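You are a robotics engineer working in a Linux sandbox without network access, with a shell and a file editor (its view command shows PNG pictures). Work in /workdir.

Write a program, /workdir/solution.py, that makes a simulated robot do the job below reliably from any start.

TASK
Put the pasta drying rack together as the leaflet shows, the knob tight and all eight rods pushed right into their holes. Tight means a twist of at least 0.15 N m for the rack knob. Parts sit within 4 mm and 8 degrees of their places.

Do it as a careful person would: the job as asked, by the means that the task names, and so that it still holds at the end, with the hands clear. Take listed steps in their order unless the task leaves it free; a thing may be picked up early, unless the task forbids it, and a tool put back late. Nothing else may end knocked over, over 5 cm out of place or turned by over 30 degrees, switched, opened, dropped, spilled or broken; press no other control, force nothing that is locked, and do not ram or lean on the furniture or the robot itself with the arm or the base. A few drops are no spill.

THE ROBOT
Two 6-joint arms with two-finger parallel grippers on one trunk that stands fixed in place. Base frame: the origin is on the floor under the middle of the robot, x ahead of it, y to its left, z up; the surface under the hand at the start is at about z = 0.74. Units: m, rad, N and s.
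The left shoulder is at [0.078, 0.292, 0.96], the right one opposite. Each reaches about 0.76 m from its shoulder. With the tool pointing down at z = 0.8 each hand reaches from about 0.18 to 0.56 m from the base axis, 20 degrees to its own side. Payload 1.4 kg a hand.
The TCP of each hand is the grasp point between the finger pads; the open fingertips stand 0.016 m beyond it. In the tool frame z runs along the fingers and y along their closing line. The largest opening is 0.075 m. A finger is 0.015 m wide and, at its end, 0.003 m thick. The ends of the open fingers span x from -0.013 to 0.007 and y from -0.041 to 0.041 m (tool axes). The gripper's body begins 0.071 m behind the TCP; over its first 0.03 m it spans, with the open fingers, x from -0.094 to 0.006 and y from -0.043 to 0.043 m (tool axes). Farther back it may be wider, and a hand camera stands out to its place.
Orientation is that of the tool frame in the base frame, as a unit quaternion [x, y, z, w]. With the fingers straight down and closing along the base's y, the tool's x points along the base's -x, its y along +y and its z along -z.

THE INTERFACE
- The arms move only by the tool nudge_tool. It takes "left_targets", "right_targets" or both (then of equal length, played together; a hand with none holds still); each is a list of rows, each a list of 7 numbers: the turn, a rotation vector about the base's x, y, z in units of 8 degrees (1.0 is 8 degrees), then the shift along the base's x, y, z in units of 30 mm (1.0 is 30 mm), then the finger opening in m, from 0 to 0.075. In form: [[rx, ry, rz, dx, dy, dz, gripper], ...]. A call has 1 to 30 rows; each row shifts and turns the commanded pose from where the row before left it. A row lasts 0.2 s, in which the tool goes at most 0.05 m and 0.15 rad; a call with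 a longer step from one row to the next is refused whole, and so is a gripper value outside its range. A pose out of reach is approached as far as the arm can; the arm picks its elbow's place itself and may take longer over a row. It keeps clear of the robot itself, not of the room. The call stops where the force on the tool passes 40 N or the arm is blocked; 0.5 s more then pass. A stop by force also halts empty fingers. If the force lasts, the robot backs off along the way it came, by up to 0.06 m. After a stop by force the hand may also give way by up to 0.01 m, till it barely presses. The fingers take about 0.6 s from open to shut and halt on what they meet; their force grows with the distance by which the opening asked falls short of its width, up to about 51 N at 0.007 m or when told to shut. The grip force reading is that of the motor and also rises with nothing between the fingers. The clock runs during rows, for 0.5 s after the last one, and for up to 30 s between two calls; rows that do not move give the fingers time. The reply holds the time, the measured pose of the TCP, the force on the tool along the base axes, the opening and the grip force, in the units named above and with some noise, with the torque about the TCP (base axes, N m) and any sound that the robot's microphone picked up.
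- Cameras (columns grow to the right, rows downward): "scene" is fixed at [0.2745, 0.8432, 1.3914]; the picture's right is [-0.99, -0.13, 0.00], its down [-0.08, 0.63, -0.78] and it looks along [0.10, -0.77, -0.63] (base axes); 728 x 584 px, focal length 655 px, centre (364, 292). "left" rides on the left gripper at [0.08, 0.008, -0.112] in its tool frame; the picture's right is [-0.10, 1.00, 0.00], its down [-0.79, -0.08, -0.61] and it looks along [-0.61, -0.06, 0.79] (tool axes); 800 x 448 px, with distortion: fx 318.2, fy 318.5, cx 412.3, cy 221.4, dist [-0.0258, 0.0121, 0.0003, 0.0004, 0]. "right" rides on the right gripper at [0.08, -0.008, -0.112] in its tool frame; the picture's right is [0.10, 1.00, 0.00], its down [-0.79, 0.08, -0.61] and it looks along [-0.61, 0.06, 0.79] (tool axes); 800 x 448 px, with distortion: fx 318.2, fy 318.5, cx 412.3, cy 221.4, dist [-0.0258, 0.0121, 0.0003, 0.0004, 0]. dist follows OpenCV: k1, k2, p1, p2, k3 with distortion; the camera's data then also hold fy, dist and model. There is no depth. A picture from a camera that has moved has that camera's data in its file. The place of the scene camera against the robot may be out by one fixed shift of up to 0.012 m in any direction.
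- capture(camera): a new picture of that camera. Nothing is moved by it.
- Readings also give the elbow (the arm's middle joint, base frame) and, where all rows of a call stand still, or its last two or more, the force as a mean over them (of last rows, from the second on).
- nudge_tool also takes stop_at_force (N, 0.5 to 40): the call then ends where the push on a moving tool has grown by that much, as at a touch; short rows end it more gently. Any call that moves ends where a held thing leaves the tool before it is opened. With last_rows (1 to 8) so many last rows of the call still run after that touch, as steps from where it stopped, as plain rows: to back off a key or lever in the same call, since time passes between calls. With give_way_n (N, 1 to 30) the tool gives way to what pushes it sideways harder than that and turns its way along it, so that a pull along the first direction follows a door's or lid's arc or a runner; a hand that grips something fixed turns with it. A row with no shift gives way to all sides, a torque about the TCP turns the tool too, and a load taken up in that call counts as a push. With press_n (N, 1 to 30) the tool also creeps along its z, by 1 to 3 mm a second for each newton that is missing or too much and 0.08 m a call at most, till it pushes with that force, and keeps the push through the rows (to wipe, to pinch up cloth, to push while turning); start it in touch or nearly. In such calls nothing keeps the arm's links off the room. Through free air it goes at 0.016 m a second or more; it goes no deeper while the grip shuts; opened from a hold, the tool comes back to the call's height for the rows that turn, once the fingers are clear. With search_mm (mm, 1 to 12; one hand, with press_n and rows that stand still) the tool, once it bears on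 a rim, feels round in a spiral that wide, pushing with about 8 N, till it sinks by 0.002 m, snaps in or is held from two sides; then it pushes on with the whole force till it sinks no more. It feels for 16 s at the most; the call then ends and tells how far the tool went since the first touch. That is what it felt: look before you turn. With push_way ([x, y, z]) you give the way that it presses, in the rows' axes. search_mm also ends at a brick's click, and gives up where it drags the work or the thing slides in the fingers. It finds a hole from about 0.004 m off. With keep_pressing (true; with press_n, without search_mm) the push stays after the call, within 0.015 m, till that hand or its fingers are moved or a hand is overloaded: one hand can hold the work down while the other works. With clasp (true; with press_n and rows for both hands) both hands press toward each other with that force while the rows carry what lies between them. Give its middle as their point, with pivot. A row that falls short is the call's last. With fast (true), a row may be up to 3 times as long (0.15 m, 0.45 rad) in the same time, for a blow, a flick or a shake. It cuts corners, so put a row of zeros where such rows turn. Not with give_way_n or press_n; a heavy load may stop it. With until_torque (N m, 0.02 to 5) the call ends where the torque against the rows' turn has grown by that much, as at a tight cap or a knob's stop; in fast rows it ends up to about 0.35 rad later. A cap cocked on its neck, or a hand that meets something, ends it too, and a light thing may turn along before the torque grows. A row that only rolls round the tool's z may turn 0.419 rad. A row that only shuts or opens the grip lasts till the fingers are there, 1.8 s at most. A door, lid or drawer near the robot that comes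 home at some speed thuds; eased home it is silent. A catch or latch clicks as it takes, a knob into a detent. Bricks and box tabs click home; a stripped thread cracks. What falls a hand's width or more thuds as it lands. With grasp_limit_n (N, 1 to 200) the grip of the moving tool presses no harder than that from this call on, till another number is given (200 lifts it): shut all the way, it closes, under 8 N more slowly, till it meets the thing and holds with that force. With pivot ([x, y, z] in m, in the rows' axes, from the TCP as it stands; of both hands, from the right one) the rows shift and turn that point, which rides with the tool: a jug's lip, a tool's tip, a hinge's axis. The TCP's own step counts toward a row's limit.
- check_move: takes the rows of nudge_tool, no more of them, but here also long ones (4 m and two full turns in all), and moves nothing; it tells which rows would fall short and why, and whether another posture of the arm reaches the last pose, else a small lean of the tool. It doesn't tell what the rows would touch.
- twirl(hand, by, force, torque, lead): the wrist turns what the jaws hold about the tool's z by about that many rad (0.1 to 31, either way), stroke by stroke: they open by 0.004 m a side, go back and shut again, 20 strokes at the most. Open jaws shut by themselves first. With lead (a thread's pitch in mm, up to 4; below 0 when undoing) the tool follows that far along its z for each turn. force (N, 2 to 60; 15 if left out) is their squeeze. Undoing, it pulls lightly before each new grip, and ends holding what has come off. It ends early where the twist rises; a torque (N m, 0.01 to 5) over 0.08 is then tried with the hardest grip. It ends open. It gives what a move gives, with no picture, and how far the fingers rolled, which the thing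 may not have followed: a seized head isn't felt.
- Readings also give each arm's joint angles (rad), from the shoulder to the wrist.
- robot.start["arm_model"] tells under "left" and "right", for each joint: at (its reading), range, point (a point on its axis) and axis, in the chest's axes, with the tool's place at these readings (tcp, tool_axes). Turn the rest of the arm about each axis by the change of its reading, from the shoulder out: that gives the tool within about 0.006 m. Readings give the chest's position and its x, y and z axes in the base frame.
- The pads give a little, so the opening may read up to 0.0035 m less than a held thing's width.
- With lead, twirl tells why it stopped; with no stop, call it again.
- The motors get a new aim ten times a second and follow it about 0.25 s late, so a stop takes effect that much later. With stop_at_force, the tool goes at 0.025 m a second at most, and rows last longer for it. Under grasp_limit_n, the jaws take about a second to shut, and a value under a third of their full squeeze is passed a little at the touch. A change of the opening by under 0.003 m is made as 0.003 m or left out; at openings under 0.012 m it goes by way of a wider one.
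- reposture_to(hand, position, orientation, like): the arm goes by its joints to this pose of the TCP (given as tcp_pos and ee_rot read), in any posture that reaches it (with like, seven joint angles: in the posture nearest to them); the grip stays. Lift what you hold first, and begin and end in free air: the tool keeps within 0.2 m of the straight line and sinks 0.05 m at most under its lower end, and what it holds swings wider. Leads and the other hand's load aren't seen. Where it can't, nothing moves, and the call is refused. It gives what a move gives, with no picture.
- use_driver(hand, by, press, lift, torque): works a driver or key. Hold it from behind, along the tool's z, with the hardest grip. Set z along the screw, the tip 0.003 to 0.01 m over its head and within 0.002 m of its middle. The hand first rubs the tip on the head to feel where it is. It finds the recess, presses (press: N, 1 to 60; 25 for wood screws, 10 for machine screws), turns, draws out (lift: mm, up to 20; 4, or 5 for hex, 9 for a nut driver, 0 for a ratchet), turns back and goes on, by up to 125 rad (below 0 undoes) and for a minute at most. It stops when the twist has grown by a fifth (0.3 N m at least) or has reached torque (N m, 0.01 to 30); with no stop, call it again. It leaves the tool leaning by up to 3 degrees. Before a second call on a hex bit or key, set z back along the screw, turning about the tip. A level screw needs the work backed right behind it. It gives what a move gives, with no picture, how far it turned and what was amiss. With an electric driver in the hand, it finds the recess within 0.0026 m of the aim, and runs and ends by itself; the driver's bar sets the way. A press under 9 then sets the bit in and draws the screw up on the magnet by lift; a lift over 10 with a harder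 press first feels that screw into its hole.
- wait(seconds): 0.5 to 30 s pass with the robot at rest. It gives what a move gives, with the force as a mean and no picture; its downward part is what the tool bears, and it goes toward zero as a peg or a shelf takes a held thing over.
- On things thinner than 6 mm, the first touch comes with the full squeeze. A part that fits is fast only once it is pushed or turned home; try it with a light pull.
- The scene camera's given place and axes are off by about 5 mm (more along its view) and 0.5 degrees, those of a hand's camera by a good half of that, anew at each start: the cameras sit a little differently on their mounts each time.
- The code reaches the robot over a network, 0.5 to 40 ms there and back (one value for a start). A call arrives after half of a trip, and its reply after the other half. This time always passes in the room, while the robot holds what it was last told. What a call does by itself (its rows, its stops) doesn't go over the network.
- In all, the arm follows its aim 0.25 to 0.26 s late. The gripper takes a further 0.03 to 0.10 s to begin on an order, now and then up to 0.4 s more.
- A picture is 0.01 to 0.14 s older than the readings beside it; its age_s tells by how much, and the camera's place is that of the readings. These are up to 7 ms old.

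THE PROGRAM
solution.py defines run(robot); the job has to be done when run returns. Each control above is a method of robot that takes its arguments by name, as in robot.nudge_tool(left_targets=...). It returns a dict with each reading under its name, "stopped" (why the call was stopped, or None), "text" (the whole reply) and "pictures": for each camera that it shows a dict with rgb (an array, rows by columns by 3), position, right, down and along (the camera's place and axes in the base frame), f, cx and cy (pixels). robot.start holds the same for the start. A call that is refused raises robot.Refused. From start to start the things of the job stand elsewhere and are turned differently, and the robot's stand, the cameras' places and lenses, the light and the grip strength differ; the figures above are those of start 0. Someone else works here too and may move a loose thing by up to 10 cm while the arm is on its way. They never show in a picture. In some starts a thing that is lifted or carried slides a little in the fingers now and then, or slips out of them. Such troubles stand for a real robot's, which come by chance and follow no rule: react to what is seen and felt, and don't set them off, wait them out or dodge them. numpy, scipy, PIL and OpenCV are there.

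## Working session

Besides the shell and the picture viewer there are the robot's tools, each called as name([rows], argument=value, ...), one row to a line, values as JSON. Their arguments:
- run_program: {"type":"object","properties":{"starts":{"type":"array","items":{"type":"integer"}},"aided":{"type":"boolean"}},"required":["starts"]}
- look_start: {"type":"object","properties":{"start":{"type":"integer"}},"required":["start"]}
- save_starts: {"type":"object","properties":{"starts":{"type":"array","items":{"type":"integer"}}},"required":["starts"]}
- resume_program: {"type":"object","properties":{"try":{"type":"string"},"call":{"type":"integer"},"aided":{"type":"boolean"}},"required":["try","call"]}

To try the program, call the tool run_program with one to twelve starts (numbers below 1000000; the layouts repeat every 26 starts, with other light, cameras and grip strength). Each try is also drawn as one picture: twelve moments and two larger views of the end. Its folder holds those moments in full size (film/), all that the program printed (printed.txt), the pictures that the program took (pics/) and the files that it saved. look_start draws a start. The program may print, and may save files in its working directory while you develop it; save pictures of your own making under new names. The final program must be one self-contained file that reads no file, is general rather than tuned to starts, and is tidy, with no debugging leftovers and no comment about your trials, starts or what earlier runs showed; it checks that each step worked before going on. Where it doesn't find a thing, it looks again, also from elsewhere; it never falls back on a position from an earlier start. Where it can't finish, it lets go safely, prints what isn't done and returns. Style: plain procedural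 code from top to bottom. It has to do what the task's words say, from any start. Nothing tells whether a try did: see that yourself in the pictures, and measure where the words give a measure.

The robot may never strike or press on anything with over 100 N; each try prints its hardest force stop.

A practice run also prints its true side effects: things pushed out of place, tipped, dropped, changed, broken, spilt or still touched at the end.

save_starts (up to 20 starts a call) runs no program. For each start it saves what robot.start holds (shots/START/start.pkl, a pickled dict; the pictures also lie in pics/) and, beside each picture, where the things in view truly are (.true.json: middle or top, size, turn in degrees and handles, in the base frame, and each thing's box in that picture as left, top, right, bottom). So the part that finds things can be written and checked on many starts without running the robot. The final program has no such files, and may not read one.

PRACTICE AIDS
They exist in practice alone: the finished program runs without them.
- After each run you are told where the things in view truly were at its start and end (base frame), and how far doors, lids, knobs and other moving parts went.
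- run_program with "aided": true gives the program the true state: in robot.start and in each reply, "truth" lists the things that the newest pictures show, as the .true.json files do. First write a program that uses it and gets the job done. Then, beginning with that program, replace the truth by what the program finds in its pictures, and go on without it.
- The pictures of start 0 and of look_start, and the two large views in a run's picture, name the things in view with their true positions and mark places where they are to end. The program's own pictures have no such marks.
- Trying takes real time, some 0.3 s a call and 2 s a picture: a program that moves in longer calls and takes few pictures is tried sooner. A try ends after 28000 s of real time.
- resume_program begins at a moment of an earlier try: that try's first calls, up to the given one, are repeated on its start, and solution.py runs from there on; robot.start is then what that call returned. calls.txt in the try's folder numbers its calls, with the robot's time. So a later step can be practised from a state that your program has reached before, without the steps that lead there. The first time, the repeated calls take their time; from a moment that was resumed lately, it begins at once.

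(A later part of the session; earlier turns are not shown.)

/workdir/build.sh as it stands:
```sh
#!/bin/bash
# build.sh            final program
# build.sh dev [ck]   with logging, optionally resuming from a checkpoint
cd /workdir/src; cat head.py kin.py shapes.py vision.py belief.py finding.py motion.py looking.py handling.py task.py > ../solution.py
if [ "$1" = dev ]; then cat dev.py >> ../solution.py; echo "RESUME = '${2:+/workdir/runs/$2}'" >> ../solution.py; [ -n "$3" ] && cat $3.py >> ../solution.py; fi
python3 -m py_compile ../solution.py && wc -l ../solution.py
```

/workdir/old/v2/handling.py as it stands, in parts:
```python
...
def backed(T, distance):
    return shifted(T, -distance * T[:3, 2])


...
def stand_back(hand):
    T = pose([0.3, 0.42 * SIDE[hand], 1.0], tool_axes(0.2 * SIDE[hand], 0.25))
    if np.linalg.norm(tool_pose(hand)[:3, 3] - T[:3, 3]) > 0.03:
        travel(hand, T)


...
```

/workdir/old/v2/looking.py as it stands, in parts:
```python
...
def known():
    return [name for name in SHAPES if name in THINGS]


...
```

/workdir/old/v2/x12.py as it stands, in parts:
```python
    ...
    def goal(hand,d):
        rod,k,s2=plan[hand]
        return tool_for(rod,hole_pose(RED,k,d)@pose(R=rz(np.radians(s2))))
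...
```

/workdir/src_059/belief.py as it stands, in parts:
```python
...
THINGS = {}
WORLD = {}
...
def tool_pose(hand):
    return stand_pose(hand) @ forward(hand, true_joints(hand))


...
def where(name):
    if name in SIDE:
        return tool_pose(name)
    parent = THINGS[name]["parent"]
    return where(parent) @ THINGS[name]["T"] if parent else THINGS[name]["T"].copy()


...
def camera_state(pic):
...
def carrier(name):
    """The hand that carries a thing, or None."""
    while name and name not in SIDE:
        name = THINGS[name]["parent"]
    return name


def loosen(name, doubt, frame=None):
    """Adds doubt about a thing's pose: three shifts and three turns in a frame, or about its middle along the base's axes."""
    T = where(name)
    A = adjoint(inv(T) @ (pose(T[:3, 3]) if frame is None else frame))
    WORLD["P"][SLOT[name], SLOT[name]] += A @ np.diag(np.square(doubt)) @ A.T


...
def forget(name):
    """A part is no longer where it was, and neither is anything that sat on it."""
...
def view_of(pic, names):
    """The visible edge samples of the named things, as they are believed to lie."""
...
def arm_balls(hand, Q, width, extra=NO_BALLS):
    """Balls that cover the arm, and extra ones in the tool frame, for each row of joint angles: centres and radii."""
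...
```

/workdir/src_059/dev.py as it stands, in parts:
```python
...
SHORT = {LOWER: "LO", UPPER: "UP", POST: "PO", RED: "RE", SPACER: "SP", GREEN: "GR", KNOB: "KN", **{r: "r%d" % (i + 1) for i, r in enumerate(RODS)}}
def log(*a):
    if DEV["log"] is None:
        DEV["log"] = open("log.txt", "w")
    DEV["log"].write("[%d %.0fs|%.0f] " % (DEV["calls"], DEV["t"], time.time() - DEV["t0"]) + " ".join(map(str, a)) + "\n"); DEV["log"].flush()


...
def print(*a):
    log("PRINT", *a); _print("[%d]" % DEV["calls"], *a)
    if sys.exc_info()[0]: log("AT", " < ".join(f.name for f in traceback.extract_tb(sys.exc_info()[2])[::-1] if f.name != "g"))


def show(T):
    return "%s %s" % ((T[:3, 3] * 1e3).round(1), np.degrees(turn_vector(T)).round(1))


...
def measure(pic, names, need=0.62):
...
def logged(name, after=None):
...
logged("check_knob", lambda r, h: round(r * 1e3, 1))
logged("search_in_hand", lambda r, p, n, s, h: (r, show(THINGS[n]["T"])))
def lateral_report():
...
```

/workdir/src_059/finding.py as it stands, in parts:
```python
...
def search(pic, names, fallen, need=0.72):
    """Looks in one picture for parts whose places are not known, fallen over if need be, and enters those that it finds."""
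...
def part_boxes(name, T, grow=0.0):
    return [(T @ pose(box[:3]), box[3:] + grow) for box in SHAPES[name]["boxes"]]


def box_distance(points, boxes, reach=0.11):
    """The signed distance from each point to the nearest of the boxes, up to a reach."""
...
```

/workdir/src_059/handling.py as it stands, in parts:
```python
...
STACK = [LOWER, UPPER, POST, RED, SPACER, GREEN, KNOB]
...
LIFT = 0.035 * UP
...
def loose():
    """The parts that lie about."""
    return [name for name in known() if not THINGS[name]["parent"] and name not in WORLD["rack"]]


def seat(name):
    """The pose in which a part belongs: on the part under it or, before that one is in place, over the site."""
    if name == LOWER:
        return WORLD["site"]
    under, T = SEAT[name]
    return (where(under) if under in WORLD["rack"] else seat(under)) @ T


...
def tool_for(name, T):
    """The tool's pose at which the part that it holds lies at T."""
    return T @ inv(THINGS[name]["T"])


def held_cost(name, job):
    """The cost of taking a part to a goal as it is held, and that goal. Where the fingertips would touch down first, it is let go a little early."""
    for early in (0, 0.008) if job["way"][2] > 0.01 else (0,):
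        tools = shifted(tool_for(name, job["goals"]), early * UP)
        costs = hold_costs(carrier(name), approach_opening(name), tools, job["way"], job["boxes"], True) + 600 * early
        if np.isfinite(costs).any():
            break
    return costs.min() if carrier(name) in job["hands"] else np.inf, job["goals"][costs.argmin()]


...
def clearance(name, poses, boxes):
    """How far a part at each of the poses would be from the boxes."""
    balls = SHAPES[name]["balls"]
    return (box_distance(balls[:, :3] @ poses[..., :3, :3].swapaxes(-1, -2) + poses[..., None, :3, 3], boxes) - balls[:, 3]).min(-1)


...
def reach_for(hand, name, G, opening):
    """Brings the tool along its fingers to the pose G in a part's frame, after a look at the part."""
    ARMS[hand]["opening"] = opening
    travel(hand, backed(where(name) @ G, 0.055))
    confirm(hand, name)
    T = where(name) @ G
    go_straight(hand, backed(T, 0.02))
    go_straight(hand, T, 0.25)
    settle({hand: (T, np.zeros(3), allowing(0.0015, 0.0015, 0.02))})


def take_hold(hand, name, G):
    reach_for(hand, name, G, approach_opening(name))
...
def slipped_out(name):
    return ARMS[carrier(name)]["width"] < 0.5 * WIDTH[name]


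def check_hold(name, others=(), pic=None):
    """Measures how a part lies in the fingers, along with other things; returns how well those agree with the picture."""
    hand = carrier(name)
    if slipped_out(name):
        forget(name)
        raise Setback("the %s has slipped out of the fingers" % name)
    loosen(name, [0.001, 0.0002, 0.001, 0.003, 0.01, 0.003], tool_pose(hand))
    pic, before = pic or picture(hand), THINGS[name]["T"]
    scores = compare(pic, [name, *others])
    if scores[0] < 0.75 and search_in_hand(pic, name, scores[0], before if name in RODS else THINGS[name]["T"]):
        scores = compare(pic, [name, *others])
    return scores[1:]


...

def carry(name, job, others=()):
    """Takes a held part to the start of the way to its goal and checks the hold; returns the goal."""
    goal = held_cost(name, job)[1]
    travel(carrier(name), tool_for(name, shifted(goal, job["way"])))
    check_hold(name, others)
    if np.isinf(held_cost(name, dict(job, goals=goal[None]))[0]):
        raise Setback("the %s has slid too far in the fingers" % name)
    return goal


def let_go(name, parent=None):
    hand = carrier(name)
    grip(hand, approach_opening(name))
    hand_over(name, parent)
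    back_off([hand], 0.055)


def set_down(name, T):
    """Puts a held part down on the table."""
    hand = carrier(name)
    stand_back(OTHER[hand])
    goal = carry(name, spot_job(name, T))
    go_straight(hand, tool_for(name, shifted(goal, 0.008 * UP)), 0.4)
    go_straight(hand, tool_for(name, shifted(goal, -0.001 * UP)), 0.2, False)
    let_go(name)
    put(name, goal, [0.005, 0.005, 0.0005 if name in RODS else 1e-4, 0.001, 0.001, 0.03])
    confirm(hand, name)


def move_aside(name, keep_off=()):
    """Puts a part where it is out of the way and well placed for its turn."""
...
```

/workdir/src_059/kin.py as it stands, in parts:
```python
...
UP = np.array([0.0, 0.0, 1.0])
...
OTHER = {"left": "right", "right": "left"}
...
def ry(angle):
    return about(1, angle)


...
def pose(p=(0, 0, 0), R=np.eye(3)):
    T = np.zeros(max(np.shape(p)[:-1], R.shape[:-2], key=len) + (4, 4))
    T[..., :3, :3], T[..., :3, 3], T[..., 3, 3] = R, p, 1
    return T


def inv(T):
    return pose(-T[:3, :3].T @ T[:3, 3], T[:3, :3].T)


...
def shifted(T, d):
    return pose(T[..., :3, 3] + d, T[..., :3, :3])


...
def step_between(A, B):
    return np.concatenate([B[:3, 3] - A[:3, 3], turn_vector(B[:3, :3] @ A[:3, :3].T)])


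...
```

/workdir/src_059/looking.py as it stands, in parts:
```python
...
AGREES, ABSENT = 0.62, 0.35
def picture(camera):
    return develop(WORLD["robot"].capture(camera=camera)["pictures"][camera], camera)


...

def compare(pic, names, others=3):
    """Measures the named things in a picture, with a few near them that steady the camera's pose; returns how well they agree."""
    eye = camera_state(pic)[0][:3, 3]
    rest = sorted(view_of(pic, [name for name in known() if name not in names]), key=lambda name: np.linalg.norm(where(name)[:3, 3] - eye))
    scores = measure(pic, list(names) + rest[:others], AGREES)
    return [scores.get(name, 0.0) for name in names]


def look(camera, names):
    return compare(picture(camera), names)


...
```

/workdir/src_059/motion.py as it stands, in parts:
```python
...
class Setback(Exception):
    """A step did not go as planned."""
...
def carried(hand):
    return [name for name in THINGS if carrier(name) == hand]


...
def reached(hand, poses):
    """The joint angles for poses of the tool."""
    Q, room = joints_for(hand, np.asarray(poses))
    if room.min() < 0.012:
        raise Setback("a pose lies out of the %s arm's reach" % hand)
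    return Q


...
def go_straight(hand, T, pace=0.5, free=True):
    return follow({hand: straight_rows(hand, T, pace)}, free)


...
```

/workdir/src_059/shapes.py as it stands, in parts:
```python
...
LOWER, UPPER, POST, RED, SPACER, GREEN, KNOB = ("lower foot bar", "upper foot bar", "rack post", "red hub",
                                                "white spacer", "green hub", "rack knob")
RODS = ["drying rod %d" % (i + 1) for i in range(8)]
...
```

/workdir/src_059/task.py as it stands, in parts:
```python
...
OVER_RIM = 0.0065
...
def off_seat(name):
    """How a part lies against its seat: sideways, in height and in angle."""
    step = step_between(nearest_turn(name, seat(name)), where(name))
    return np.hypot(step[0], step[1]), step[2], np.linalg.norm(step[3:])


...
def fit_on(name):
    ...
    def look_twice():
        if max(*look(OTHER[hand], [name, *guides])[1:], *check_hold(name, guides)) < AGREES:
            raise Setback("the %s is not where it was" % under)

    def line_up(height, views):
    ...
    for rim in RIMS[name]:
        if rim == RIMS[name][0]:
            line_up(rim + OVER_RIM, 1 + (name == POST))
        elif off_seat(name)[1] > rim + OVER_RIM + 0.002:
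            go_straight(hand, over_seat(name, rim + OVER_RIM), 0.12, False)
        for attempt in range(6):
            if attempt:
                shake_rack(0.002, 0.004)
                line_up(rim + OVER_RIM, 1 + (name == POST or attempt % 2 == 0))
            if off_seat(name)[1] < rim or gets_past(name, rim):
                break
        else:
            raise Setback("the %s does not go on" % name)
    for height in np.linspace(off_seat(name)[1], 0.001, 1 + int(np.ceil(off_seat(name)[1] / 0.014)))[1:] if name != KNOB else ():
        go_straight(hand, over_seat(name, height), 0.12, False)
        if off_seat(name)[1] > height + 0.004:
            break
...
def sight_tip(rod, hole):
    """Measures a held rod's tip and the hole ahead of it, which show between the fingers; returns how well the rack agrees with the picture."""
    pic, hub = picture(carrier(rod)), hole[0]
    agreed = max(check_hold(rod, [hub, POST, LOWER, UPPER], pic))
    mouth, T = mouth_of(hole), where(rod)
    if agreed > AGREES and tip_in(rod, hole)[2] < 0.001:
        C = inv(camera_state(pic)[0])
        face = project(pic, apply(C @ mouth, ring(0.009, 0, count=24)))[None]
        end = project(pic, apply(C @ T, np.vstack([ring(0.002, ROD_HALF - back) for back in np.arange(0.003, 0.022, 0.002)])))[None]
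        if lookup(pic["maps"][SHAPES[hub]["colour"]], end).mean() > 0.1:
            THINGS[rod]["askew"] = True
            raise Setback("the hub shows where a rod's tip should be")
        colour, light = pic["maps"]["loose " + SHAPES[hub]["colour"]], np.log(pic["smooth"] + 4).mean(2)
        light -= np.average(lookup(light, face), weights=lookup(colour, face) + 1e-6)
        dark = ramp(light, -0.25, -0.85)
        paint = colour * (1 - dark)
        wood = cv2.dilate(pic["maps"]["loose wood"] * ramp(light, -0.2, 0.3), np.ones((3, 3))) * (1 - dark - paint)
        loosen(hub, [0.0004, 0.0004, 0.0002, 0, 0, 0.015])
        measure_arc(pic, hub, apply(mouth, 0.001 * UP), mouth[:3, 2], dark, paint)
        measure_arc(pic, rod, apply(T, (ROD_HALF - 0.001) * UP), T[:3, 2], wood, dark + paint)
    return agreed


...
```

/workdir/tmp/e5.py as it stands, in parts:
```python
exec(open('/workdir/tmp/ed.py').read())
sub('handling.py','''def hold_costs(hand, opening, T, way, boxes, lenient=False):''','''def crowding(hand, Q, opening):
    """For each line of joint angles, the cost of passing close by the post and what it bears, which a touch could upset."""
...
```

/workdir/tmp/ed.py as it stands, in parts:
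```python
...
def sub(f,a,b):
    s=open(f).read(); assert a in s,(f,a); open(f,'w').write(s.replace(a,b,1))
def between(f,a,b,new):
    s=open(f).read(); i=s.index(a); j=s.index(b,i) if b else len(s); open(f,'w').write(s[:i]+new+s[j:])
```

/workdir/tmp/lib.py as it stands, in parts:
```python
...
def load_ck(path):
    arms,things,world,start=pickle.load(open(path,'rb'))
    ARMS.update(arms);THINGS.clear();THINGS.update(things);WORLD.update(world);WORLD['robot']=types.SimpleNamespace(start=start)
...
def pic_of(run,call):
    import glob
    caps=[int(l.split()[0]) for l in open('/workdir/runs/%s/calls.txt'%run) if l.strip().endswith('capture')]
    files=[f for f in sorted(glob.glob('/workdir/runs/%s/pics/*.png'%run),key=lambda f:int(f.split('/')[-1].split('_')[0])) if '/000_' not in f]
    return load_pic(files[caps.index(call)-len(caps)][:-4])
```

```bash
cd /workdir && cat > tmp/e60.py <<'E'
exec(open('/workdir/tmp/ed.py').read())
sub('looking.py','''def compare(pic, names, others=3):
    """Measures the named things in a picture, with a few near them that steady the camera's pose; returns how well they agree."""
    eye = camera_state(pic)[0][:3, 3]
    rest = sorted(view_of(pic, [name for name in known() if name not in names]), key=lambda name: np.linalg.norm(where(name)[:3, 3] - eye))
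    scores = measure(pic, list(names) + rest[:others], AGREES)
    return''','''def look_nearby(pic, name):
    """Looks whether a part that a picture does not show at its place has been moved to another."""
    thing = THINGS.pop(name)
    search(pic, [name], False, 0.8)
    if name in THINGS and np.linalg.norm((where(name) - thing["T"])[:3, 3]) < 0.13:
        measure(pic, [name])
    else:
        THINGS[name] = thing


def compare(pic, names, others=3):
    """Measures the named things in a picture, with a few near them that steady the camera's pose; returns how well they agree."""
    eye = camera_state(pic)[0][:3, 3]
    rest = sorted(view_of(pic, [name for name in known() if name not in names]), key=lambda name: np.linalg.norm(where(name)[:3, 3] - eye))
    scores = measure(pic, list(names) + rest[:others], AGREES)
    for name in rest[:others]:
        if scores.get(name, 1) < ABSENT and name in loose() and name not in RODS and max(scores.values()) > 0.75:
            look_nearby(pic, name)
    return''')
sub('handling.py','''def seat(name):''','''def loose_boxes(skip):
    """The boxes of the parts that lie about, other than rods."""
    return [box for name in loose() if name not in RODS + [skip] for box in part_boxes(name, where(name))]


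def seat(name):''')
sub('handling.py','''    return costs.min() if carrier(name) in job["hands"] else np.inf, job["goals"][costs.argmin()]
''','''    goal = job["goals"][costs.argmin()]
    return costs.min() if carrier(name) in job["hands"] and clearance(name, goal, loose_boxes(name)) > 0 else np.inf, goal
''')
sub('handling.py','''    T = where(name) @ G
    go_straight(hand, backed(T, 0.02))
    go_straight(hand, T, 0.25)
''','''    T = where(name) @ G
    centres, radii = arm_balls(hand, reached(hand, [T]), opening)
    if (box_distance(centres, loose_boxes(name)) - radii).min() < -0.004:
        raise Setback("another part lies in the way to the %s" % name)
    go_straight(hand, backed(T, 0.02))
    go_straight(hand, T, 0.25)
''')
between('handling.py','def check_hold(','def carry(','''def check_hold(name, others=(), pics=()):
    """Measures how a part lies in the fingers, along with other things; returns how well those agree with the pictures."""
    hand = carrier(name)
    if slipped_out(name):
        forget(name)
        raise Setback("the %s has slipped out of the fingers" % name)
    loosen(name, [0.001, 0.0002, 0.001, 0.003, 0.01, 0.003], tool_pose(hand))
    agreed = []
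    for pic in pics or [picture(hand)]:
        before, scores = THINGS[name]["T"], compare(pic, [name, *others])
        if 0 < scores[0] < AGREES or scores[0] < 0.75 and pic["camera"] == hand:
            witnesses = [other for other in pics if other is not pic and view_of(other, [name])]
            if search_in_hand(pic, name, scores[0], before if name in RODS else THINGS[name]["T"], witnesses):
                scores = compare(pic, [name, *others])
        agreed += scores[1:]
    return agreed


def search_in_hand(pic, name, score, held, witnesses):
    """Looks for a part that may have slid or turned from the pose in which it was held; tells whether a clearly better pose was found.

    Pictures from other places have to bear that pose out."""
    def support(T):
        return sum(try_place(other, name, T, [0.0015, 0.001, 0.0015, 0.004, 0.015, 0.004], tool)[0] for other in witnesses)

    tool, options = tool_pose(carrier(name)), []
    angles = (0, 0.15, -0.15, 0.3, -0.3) + (0.47, -0.47, 0.65, -0.65) * int(score < ABSENT)
    for x, z, angle in [(0, 0, a) for a in angles] + [(0.006, 0, 0), (-0.006, 0, 0), (0, 0.006, 0)]:
        guess = tool @ pose([x, 0, z], ry(angle)) @ held
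        agreed, T = try_place(pic, name, guess, [0.004, 0.0004, 0.004, 0.004, 0.07, 0.004], tool)
        options.append((agreed - 0.4 * np.linalg.norm(step_between(where(name), T)[3:]), agreed, T))
    best, agreed, T = max(options, key=lambda option: option[0])
    found = best > score + 0.12 and agreed > AGREES or name in RODS and agreed > max(score + 0.07, 0.73)
    found = found and support(where(name)) - support(T) < 0.5 * (agreed - score)
    if found:
        THINGS[name]["T"] = inv(tool) @ T
        loosen(name, [0.002, 0.0002, 0.002, 0.003, 0.03, 0.003], tool)
    return found


''')
sub('handling.py','raise Setback("the %s has slid too far in the fingers" % name)','raise Setback("the %s has slid in the fingers, or its place is no longer free" % name)')
sub('handling.py','''    go_straight(hand, tool_for(name, shifted(goal, -0.001 * UP)), 0.2, False)
    let_go(name)
''','''    go_straight(hand, tool_for(name, shifted(goal, -0.001 * UP)), 0.2, False)
    if where(name)[2, 3] > goal[2, 3] + 0.015:
        go_straight(hand, shifted(tool_pose(hand), LIFT), 0.4, False)
        stand_back(hand)
        raise Setback("the %s has met something on its way down" % name)
    let_go(name)
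''')
sub('task.py','''        if max(*look(OTHER[hand], [name, *guides])[1:], *check_hold(name, guides)) < AGREES:''','''        if max(check_hold(name, guides, [picture(OTHER[hand]), picture(hand)])) < AGREES:''')
sub('task.py','check_hold(rod, [hub, POST, LOWER, UPPER], pic)','check_hold(rod, [hub, POST, LOWER, UPPER], [pic])')
sub('task.py','''                line_up(rim + OVER_RIM, 1 + (name == POST or attempt % 2 == 0))''','''                line_up(max(rim + OVER_RIM, off_seat(name)[1] + 0.003), 1 + (name == POST or attempt % 2 == 0))''')
sub('dev.py','logged("search_in_hand", lambda r, p, n, s, h: (r, show(THINGS[n]["T"])))','logged("search_in_hand", lambda r, p, n, s, h, w: (r, p["camera"], show(THINGS[n]["T"])))\nlogged("look_nearby", lambda r, p, n: (SHORT[n], show(where(n))))')
E
python3 tmp/e60.py && cat > tmp/t60.py <<'E'
exec(open('/workdir/tmp/lib.py').read())
import re,glob,os
_s=search_in_hand
def search_in_hand(pic,name,score,held,witnesses):
    T0=THINGS[name]['T'].copy(); t=time.time()
    global try_place
    _t=try_place; rec=[]
    def try_place(p,n,T,d,f=None):
        r=_t(p,n,T,d,f); rec.append((p is pic,r[0])); return r
    r=_s(pic,name,score,held,witnesses); try_place=_t
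    s=step_between(T0,THINGS[name]['T'])
    if r or any(not a for a,_ in rec): print('   search',pic['camera'],'own' if pic['camera']==carrier(name) else 'side',name,'%.2f'%score,'best %.2f'%max(b for a,b in rec if a),'support',[round(b,2) for a,b in rec if not a],r,(s[:3]*1e3).round(1),np.degrees(s[3:]).round(1),'%.1fs'%(time.time()-t),flush=True)
    return r
for run in sys.argv[1:]:
    lines=[]; 
    for l in open('/workdir/runs/%s/log.txt'%run):
        m=re.match(r'\[(\d+) .*?\]   see (left|right) (\w\w) ([\d.]+)/.*\| (\w\w) \[',l)
        if m and m[3]==m[5] and m[3][0]!='r' and (not lines or lines[-1][0]!=int(m[1])): lines.append((int(m[1]),m[2],m[3],float(m[4])))
    for a,b in zip(lines,lines[1:]):
        if b[0]==a[0]+1 and a[1]!=b[1] and (a[3]<0.62 or b[3]<0.75):
            load_ck('/workdir/runs/%s/ck/%03d_m.pkl'%(run,a[0]))
            if not carried(b[1]): continue
            name=carried(b[1])[0]
            print(run,a,b,flush=True)
            check_hold(name,WORLD['rack'][2:] or list(WORLD['rack']),[pic_of(run,a[0]),pic_of(run,b[0])])
E
(OMP_NUM_THREADS=1 timeout 500 python3 tmp/t60.py 059_start304 $(cd runs; ls -d 059_start28*) > tmp/a.txt 2>&1 &  OMP_NUM_THREADS=1 timeout 500 python3 tmp/t60.py $(cd runs; ls -d 059_start29* 058*) > tmp/b.txt 2>&1; wait); grep -c "^05" tmp/a.txt tmp/b.txt; cat tmp/a.txt tmp/b.txt | grep -B1 "search\|Error\|Trace" | grep -v "^--" | cut -c1-200
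```

```text
tmp/a.txt:23
tmp/b.txt:11
059_start304 (201, 'right', 'SP', 0.5) (202, 'left', 'SP', 0.8)
   search right side white spacer 0.54 best 0.89 support [0.8, 0.84] True [-0.  -0.  -4.2] [  0.  -10.8   0. ] 0.3s
059_start304 (211, 'right', 'SP', 0.31) (212, 'left', 'SP', 0.83)
   search right side white spacer 0.33 best 0.93 support [0.82, 0.69] True [-0.  -0.  -5.3] [ -0.  -16.5   0. ] 0.4s
   search left own white spacer 0.73 best 0.90 support [0.93, 0.89] True [-1.3 -0.1  3.5] [-0.  4.  0.] 0.3s
059_start304 (214, 'right', 'SP', 0.37) (215, 'left', 'SP', 0.86)
   search right side white spacer 0.40 best 0.90 support [0.86, 0.66] True [-0.5 -0.  -5.5] [ -0.  -16.7   0. ] 0.3s
   search left own white spacer 0.70 best 0.93 support [0.9, 0.9] True [-1.4 -0.1  3.6] [-0.   3.8 -0. ] 0.3s
059_start304 (219, 'right', 'SP', 0.38) (220, 'left', 'SP', 0.8)
   search right side white spacer 0.48 best 0.90 support [0.8, 0.6] True [-0.2 -0.  -5.6] [ -0.  -16.6   0. ] 0.3s
059_start304 (223, 'right', 'SP', 0.47) (224, 'left', 'SP', 0.82)
   search right side white spacer 0.45 best 0.90 support [0.82, 0.6] True [ 0.5 -0.  -5.5] [ -0.  -17.5  -0. ] 0.4s
059_start304 (226, 'right', 'SP', 0.4) (227, 'left', 'SP', 0.79)
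   search right side white spacer 0.42 best 0.90 support [0.79, 0.59] True [-0.2 -0.  -5.5] [ -0.  -16.4   0. ] 0.5s
059_start304 (232, 'right', 'SP', 0.38) (233, 'left', 'SP', 0.83)
   search right side white spacer 0.43 best 0.89 support [0.83, 0.68] True [-0.6 -0.  -5.8] [ -0.  -16.2  -0. ] 0.3s
059_start304 (237, 'right', 'SP', 0.33) (238, 'left', 'SP', 0.81)
   search right side white spacer 0.42 best 0.86 support [0.81, 0.69] True [-0.5 -0.  -5.7] [ -0.  -16.1  -0. ] 0.3s
   search left own white spacer 0.64 best 0.82 support [0.9, 0.58] False [0. 0. 0.] [0. 0. 0.] 0.3s
059_start304 (242, 'right', 'SP', 0.4) (243, 'left', 'SP', 0.83)
   search right side white spacer 0.46 best 0.90 support [0.82, 0.72] True [-0.2 -0.  -5.3] [ -0.  -15.7  -0. ] 0.3s
059_start304 (249, 'right', 'SP', 0.33) (250, 'left', 'SP', 0.82)
   search right side white spacer 0.44 best 0.80 support [0.82, 0.69] True [-0.4  0.  -5.6] [ -0.  -15.1  -0. ] 0.3s
059_start304 (254, 'right', 'SP', 0.29) (255, 'left', 'SP', 0.82)
   search right side white spacer 0.36 best 0.68 support [0.82, 0.68] True [-0.6  0.  -5.6] [ -0.  -15.4  -0. ] 0.3s
   search left own white spacer 0.58 best 0.83 support [0.68, 0.49] False [0. 0. 0.] [0. 0. 0.] 0.3s
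059_start304 (265, 'right', 'SP', 0.54) (266, 'left', 'SP', 0.8)
   search right side white spacer 0.51 best 0.75 support [0.79, 0.82] True [-0.   0.  -5.4] [  0.  -12.3  -0. ] 0.3s
059_start304 (275, 'right', 'SP', 0.51) (276, 'left', 'SP', 0.68)
   search left own white spacer 0.70 best 0.87 support [0.57, 0.45] False [0. 0. 0.] [0. 0. 0.] 0.3s
059_start304 (282, 'right', 'SP', 0.26) (283, 'left', 'SP', 0.17)
   search left own white spacer 0.17 best 0.67 support [0.57, 0.59] True [-3.   0.1 -2.2] [0.  0.7 0. ] 0.5s
059_start304 (316, 'right', 'SP', 0.5) (317, 'left', 'SP', 0.95)
   search right side white spacer 0.50 best 0.90 support [0.95, 0.72] False [0. 0. 0.] [0. 0. 0.] 0.3s
```

```bash
cd /workdir && cat > tmp/e61.py <<'E'
exec(open('/workdir/tmp/ed.py').read())
sub('handling.py','''    agreed = []
    for pic in pics or [picture(hand)]:
        before, scores = THINGS[name]["T"], compare(pic, [name, *others])
        if 0 < scores[0] < AGREES or scores[0] < 0.75 and pic["camera"] == hand:
''','''    agreed, best = [], 0.0
    for pic in pics or [picture(hand)]:
        before, scores = THINGS[name]["T"], compare(pic, [name, *others])
        if scores[0] < 0.75 and best < 0.8 if pic["camera"] == hand else 0 < scores[0] < AGREES:
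''')
sub('handling.py','''        agreed += scores[1:]
''','''        agreed, best = agreed + scores[1:], max(best, scores[0])
''')
sub('handling.py','''returns how well those agree with the pictures."""''','''returns how well those agree with the pictures.

    A picture from the other hand comes first: it shows the part from the side, which tells its lean better."""''')
E
python3 tmp/e61.py; sed -i "s/            check_hold(name,WORLD/            T0=THINGS[name]['T'];check_hold(name,WORLD/" tmp/t60.py; echo "            print('      ->',(THINGS[name]['T'][:3,3]*1e3).round(1),np.degrees(turn_vector(THINGS[name]['T'])).round(1))" >> tmp/t60.py; OMP_NUM_THREADS=1 python3 tmp/t60.py 059_start304 | cut -c1-170 | head -40
cat > tmp/t61.py <<'E'
exec(open('/workdir/tmp/lib.py').read())
for run,c,n in [('059_start294',31,SPACER),('059_start294',36,SPACER),('059_start294',38,SPACER),('058_start279',72,LOWER),('059_start287',53,LOWER),('059_start304',58,UPPER)]:
    load_ck('/workdir/runs/%s/ck/%03d_m.pkl'%(run,c)); pic=pic_of(run,c)
    b={k:where(k) for k in STACK if k in THINGS}; t=time.time()
    print(run,c,compare(pic,[n]),{k:((where(k)-b[k])[:3,3]*1e3).round(0) for k in b if np.linalg.norm((where(k)-b[k])[:3,3])>0.004},'%.1fs'%(time.time()-t))
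    if c==38: print(clearance(SPACER,pose([.581,-.0547,.757]),loose_boxes(SPACER)))
E
OMP_NUM_THREADS=1 python3 tmp/t61.py
```

```text
059_start304 (196, 'right', 'SP', 0.95) (197, 'left', 'SP', 0.64)
      -> [1.6 0.3 0.4] [   0.1 -140.6   -0.2]
059_start304 (201, 'right', 'SP', 0.5) (202, 'left', 'SP', 0.8)
   search right side white spacer 0.54 best 0.89 support [0.8, 0.84] True [-0.  -0.  -4.2] [  0.  -10.8   0. ] 0.4s
      -> [1.6 0.5 2.1] [   0.  -134.7   -0.2]
059_start304 (211, 'right', 'SP', 0.31) (212, 'left', 'SP', 0.83)
   search right side white spacer 0.33 best 0.93 support [0.82, 0.69] True [-0.  -0.  -5.3] [ -0.  -16.5   0. ] 0.5s
      -> [1.7 0.6 0.9] [  -0.2 -140.3    0.1]
059_start304 (214, 'right', 'SP', 0.37) (215, 'left', 'SP', 0.86)
   search right side white spacer 0.40 best 0.90 support [0.86, 0.66] True [-0.5 -0.  -5.5] [ -0.  -16.7   0. ] 0.3s
      -> [1.7 0.6 0.8] [  -0.2 -140.6    0.2]
059_start304 (219, 'right', 'SP', 0.38) (220, 'left', 'SP', 0.8)
   search right side white spacer 0.48 best 0.90 support [0.8, 0.6] True [-0.2 -0.  -5.6] [ -0.  -16.6   0. ] 0.4s
      -> [1.8 0.6 0.7] [  -0.3 -140.6    0.1]
059_start304 (223, 'right', 'SP', 0.47) (224, 'left', 'SP', 0.82)
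   search right side white spacer 0.45 best 0.90 support [0.82, 0.6] True [ 0.5 -0.  -5.5] [ -0.  -17.5  -0. ] 0.3s
      -> [1.9 0.6 0.7] [  -0.2 -140.6    0.1]
059_start304 (226, 'right', 'SP', 0.4) (227, 'left', 'SP', 0.79)
   search right side white spacer 0.42 best 0.90 support [0.79, 0.59] True [-0.2 -0.  -5.5] [ -0.  -16.4   0. ] 0.3s
      -> [1.7 0.6 0.8] [  -0.3 -140.6    0.2]
059_start304 (232, 'right', 'SP', 0.38) (233, 'left', 'SP', 0.83)
   search right side white spacer 0.43 best 0.89 support [0.83, 0.68] True [-0.6 -0.  -5.8] [ -0.  -16.2  -0. ] 0.4s
      -> [1.7 0.6 0.6] [  -0.1 -140.     0.3]
059_start304 (237, 'right', 'SP', 0.33) (238, 'left', 'SP', 0.81)
   search right side white spacer 0.42 best 0.86 support [0.81, 0.69] True [-0.5 -0.  -5.7] [ -0.  -16.1  -0. ] 0.4s
      -> [1.5 0.6 0.6] [  -0.2 -140.4    0.3]
059_start304 (242, 'right', 'SP', 0.4) (243, 'left', 'SP', 0.83)
   search right side white spacer 0.46 best 0.90 support [0.82, 0.72] True [-0.2 -0.  -5.3] [ -0.  -15.7  -0. ] 0.4s
      -> [1.5 0.6 0.8] [  -0.  -139.9    0.4]
059_start304 (249, 'right', 'SP', 0.33) (250, 'left', 'SP', 0.82)
   search right side white spacer 0.44 best 0.80 support [0.82, 0.69] True [-0.4  0.  -5.6] [ -0.  -15.1  -0. ] 0.4s
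      -> [1.3 0.6 0.6] [  -0.2 -138.8    0.3]
059_start304 (254, 'right', 'SP', 0.29) (255, 'left', 'SP', 0.82)
   search right side white spacer 0.36 best 0.68 support [0.82, 0.68] True [-0.6  0.  -5.6] [ -0.  -15.4  -0. ] 0.4s
      -> [0.8 0.4 0.2] [  -0.  -139.4    0.3]
059_start304 (259, 'right', 'SP', 0.41) (260, 'left', 'SP', 0.84)
      -> [0.9 0.4 5.4] [   0.2 -124.7    0.3]
059_start304 (265, 'right', 'SP', 0.54) (266, 'left', 'SP', 0.8)
   search right side white spacer 0.51 best 0.75 support [0.79, 0.82] True [-0.   0.  -5.4] [  0.  -12.3  -0. ] 0.4s
      -> [ 1.   0.4 -0.2] [   0.3 -137.8    0.4]
059_start294 31 [0.9602070069063899] {'red hub': array([69., 72.,  0.])} 0.8s
059_start294 36 [0.9417802492052573] {'red hub': array([70., 72.,  0.])} 0.6s
059_start294 38 [0.9810483797472828] {'red hub': array([69., 72.,  0.])} 0.7s
-0.0221808790365813
058_start279 72 [0.9805826081534826] {} 1.3s
059_start287 53 [0.9419598005608992] {} 0.8s
059_start304 58 [0.9366716338833735] {} 0.2s
```

```bash
cd /workdir && python3 - <<'E'
import re,glob
out=[]
for f in sorted(glob.glob('runs/0[45]*/log.txt')):
    L=open(f).read().split('\n'); on=None
    for i,l in enumerate(L):
        if 'SET_DOWN' in l: on=l.split('SET_DOWN ')[1][:2]
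        elif 'STEP' in l or 'PRINT' in l: on=None
        elif on and ' grip ' in l:
            m=re.search(r'miss \[(.*?)\]',L[i-1])
            if m: out.append((float(m[1].split()[2]),on,f[5:-8]))
            on=None
out.sort(reverse=True); print(len(out),out[:12])
E
./build.sh >/dev/null; (OMP_NUM_THREADS=1 python3 tmp/dry.py 1 $(seq 0 12) > tmp/a.txt 2>&1 & OMP_NUM_THREADS=1 python3 tmp/dry.py 1 $(seq 13 25) > tmp/b.txt 2>&1; wait); cat tmp/a.txt tmp/b.txt | cut -c1-200 | tail -40
```

```text
238 [(24.5, 'SP', '059_start294'), (6.3, 'r2', '059_start287'), (6.1, 'SP', '049_start149'), (5.8, 'SP', '058_start279'), (4.9, 'SP', '045_start19'), (4.2, 'SP', '047_start71'), (3.6, 'GR', '049_start121'), (3.5, 'SP', '047_start35'), (3.5, 'SP', '046_start9'), (3.4, 'PO', '048_start28'), (3.2, 'LO', '044_start15'), (3.1, 'LO', '048_start28')]
0 1 site [ 0.4  -0.01] 14s sim617 calls320 pics150 LOl0.2 > UPr0.1 POl2.8 REl0.9 SPr0.2 GRl0.7 KNr0.3 T turn45 r1l0.2 r5r0.2 = turn90 r2l0.2 r6r0.2 = turn45 r3l0.3 r7r0.3 = turn90 r4l0.4 r8r0.4 = n0.8
1 1 site [ 0.41 -0.  ] 14s sim633 calls335 pics155 UPl0.1 > LOr0.2 > UPl0.1 POl0.3 REl0.2 SPr2.4 GRr0.3 KNr0.2 T turn45 r1l0.2 r7r0.2 = turn90 r2l0.2 r6r0.2 = turn45 r3l0.2 r5r0.3 = turn90 r4l0.2 r8r0
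2 1 site [ 0.41 -0.  ] 12s sim633 calls333 pics155 LOr0.2 > UPr0.1 POl0.5 > POl0.4 REr0.2 SPr0.2 GRr0.5 KNr0.2 T turn45 r1l0.2 r5r0.2 = turn90 r2l0.2 r6r0.2 = turn45 r3l0.3 r7r0.2 = turn90 r4l0.3 r8r0
3 1 site [ 0.41 -0.  ] 13s sim640 calls341 pics160 UPr0.1 > LOl0.3 > UPr0.3 POl1.2 > POl0.6 REr0.2 SPr1.2 GRr0.8 KNr0.2 T turn45 r1l0.2 r5r0.2 = turn90 r2l0.3 r6r0.3 = turn45 r3l0.4 r7r0.4 = turn90 r4
4 1 site [ 0.43 -0.  ] 13s sim644 calls333 pics155 UPr0.1 > LOr0.3 > UPr0.3 POl1.7 REr0.3 SPr1.0 GRr2.7 KNr0.1 T turn45 r1l0.4 r5r0.2 = turn90 r2l0.4 r6r0.2 = turn45 r3l0.7 r7r0.3 = turn90 r4l1.0 r8r0
5 1 site [ 0.41 -0.  ] 15s sim642 calls343 pics160 UPr0.1 > LOr0.2 > UPr0.2 POl0.6 > POl0.4 REl0.2 SPr0.2 GRr2.8 KNr0.1 T turn45 r1l0.2 r5r0.2 = turn90 r2l0.2 r6r0.2 = turn45 r3l0.4 r7r0.3 = turn90 r4
6 1 site [ 0.41 -0.  ] 13s sim630 calls335 pics155 UPr0.1 > LOl0.6 > UPr0.3 POl1.5 REr1.2 SPl0.3 GRl1.7 KNr0.1 T turn45 r1l0.4 r5r0.2 = turn90 r2l0.6 r6r0.2 = turn45 r3l1.0 r7r0.3 = turn90 r4l1.5 r8r0
7 1 site [ 0.41 -0.  ] 13s sim627 calls327 pics153 DRAW(GR,r,hook,lean54,tilt38,100) LOl0.6 > UPl0.1 POl0.4 REr0.3 SPr1.0 GRr2.0 KNr0.3 T turn45 r1l0.2 r5r0.3 = turn90 r2l0.2 r6r0.3 = turn45 r3l0.4 r7
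8 1 site [ 0.41 -0.  ] 13s sim652 calls347 pics164 UPl0.4 > SPr0.2 > LOr0.8 > UPl0.3 POl1.5 > POl0.5 REr0.9 SPr0.7 GRr1.3 KNr0.4 T turn45 r1l0.6 r5r0.3 = turn90 r2l0.6 r6r0.3 = turn45 r3l1.1 r7r0.5 = 
9 1 site [ 0.42 -0.02] 15s sim638 calls346 pics163 UPr0.6 > DRAW(SP,r,pinch13,lean55,tilt0,100) LOr0.2 > UPr0.4 POl0.5 > POl0.6 REr0.4 SPl1.3 GRr0.4 KNr0.3 T turn45 r1l0.2 r5r0.3 = turn90 r2l0.2 r6r0.
10 1 site [ 0.42 -0.  ] 13s sim637 calls339 pics160 UPl0.2 > LOl0.5 > UPl0.2 POl0.7 > POl0.5 REl1.4 SPl0.2 GRr1.7 KNr0.4 T turn45 r1l0.2 r5r0.2 = turn90 r2l0.2 r6r0.2 = turn45 r3l0.4 r7r0.4 = turn90 r
11 1 site [ 0.41 -0.  ] 14s sim655 calls341 pics160 UPl0.3 > POr3.6 > LOr0.2 > UPl0.2 POr0.9 REr1.1 SPr0.3 GRl0.3 KNr0.4 T turn45 r1l0.2 r5r0.3 = turn90 r2l0.2 r6r0.4 = turn45 r3l0.6 r7r0.6 = turn90 r
12 1 site [0.43 0.01] 15s sim632 calls340 pics160 LOr0.2 > UPr0.9 > UPr0.8 POl0.5 REl1.5 > REr0.2 SPl0.1 GRr0.7 KNr0.2 T turn45 r2l0.2 r6r0.2 = turn90 r1l0.2 r5r0.2 = turn45 r3l0.3 r7r0.4 = turn90 r4l
13 1 site [ 0.48 -0.  ] 14s sim648 calls352 pics163 UPl0.2 > DRAW(SP,l,hook,lean54,tilt38,100) LOr0.9 > UPl0.1 POl1.2 > POl0.6 REr0.2 SPl0.4 GRr0.9 KNl2.9 T turn45 r1l0.3 r5r0.3 = turn90 r2l0.4 r6r0.3
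14 1 site [ 0.43 -0.  ] 13s sim620 calls330 pics155 REr0.1 > LOr0.2 > UPl0.1 POl0.3 REr0.1 SPr1.4 GRl0.3 KNr0.2 T turn45 r2l0.2 r5r0.2 = turn90 r1l0.2 r6r0.2 = turn45 r3l0.3 r7r0.3 = turn90 r4l0.4 r8r
15 1 site [ 0.42 -0.  ] 16s sim665 calls368 pics171 UPl0.2 > GRr0.3 > DRAW(SP,l,pinch6,lean52,tilt0,40) DRAW(LO,l,hook,lean46,tilt0,40) LOl2.5 > UPl0.1 POl1.2 > POl0.3 REr0.4 SPl1.7 GRr0.4 KNr3.5 T tu
16 1 site [ 0.38 -0.02] 12s sim595 calls318 pics150 LOl0.9 > UPl0.3 POl0.4 REr1.0 SPr0.1 GRr0.4 KNr0.1 T turn45 r1l0.2 r5r0.2 = turn90 r2l0.2 r6r0.2 = turn45 r3l0.2 r7r0.2 = turn90 r4l0.3 r8r0.3 = n0.
17 1 site [ 0.41 -0.03] 16s sim626 calls334 pics155 GRr0.4 > LOr0.1 > UPl0.2 POl1.7 REr0.7 SPr0.2 GRr0.4 KNr0.1 T turn45 r1l0.3 r5r0.2 = turn90 r2l0.3 r6r0.2 = turn45 r3l0.4 r7r0.3 = turn90 r4l0.7 r8r
18 1 site [ 0.41 -0.  ] 15s sim642 calls340 pics160 UPr0.1 > LOr0.1 > UPl0.1 POl0.5 > POl0.3 REr0.9 SPl0.4 GRr0.3 KNr0.2 T turn45 r3l0.2 r5r0.2 = turn90 r2l0.2 r6r0.2 = turn45 r4l0.3 r7r0.3 = turn90 r
19 1 site [ 0.41 -0.  ] 16s sim668 calls347 pics161 DRAW(SP,r,hole,lean58,tilt52,100) DRAW(GR,r,hook,lean50,tilt36,100) LOr0.3 > UPr0.3 POl1.5 > POl1.1 REr0.3 SPr0.3 GRr0.4 KNr0.2 T turn45 r1l0.2 r5r0
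20 1 site [ 0.41 -0.  ] 13s sim630 calls339 pics160 UPl0.1 > LOl7.2 > LOl1.2 > UPl0.1 POl2.0 REl0.2 SPl0.2 GRr1.8 KNr4.9 T turn45 r1l0.2 r5r0.5 = turn90 r2l0.2 r6r0.6 = turn45 r3l0.3 r7r0.9 = turn90 r
21 1 site [ 0.41 -0.  ] 15s sim609 calls331 pics155 UPl0.2 > LOr1.1 > UPl0.2 POl1.0 REr0.3 SPl0.3 GRr2.7 KNr0.2 T turn45 r1l0.2 r5r0.2 = turn90 r2l0.3 r6r0.2 = turn45 r3l0.6 r7r0.3 = turn90 r4l0.9 r8r
22 1 site [ 0.41 -0.  ] 15s sim644 calls330 pics155 POl0.4 > LOl0.2 > UPr0.1 POl0.5 REr0.1 SPr0.2 GRr0.4 KNr0.1 T turn45 r1l0.2 r5r0.2 = turn90 r2l0.2 r6r0.2 = turn45 r3l0.3 r7r0.2 = turn90 r4l0.3 r8r
23 1 site [ 0.44 -0.01] 12s sim615 calls330 pics155 LOr0.2 > UPl0.1 POl0.5 > POl0.3 REr0.2 SPr1.4 GRr0.5 KNr0.2 T turn45 r4l0.2 r5r0.2 = turn90 r3l0.3 r6r0.2 = turn45 r2l0.4 r7r0.4 = turn90 r1l0.4 r8r
24 1 site [ 0.43 -0.  ] 13s sim666 calls351 pics165 UPl0.2 > SPl0.4 > LOr0.3 > UPl0.2 POl0.9 > POl0.2 REr0.9 SPl0.3 GRr0.9 KNr0.2 T turn45 r1l0.2 r5r0.2 = turn90 r2l0.3 r6r0.2 = turn45 r3l0.4 r7r0.3 =
25 1 site [ 0.4  -0.02] 14s sim629 calls333 pics155 REl0.3 > LOl0.3 > UPl0.1 POl0.6 REl1.2 SPr0.2 GRl0.3 KNr0.2 T turn45 r1l0.2 r5r0.2 = turn90 r2l0.2 r6r0.2 = turn45 r3l0.3 r7r0.2 = turn90 r4l0.3 r8r
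```

```bash
cd /workdir && ./build.sh dev && rm -rf src_060 && cp -r src src_060
```

```text
3036 ../solution.py
```

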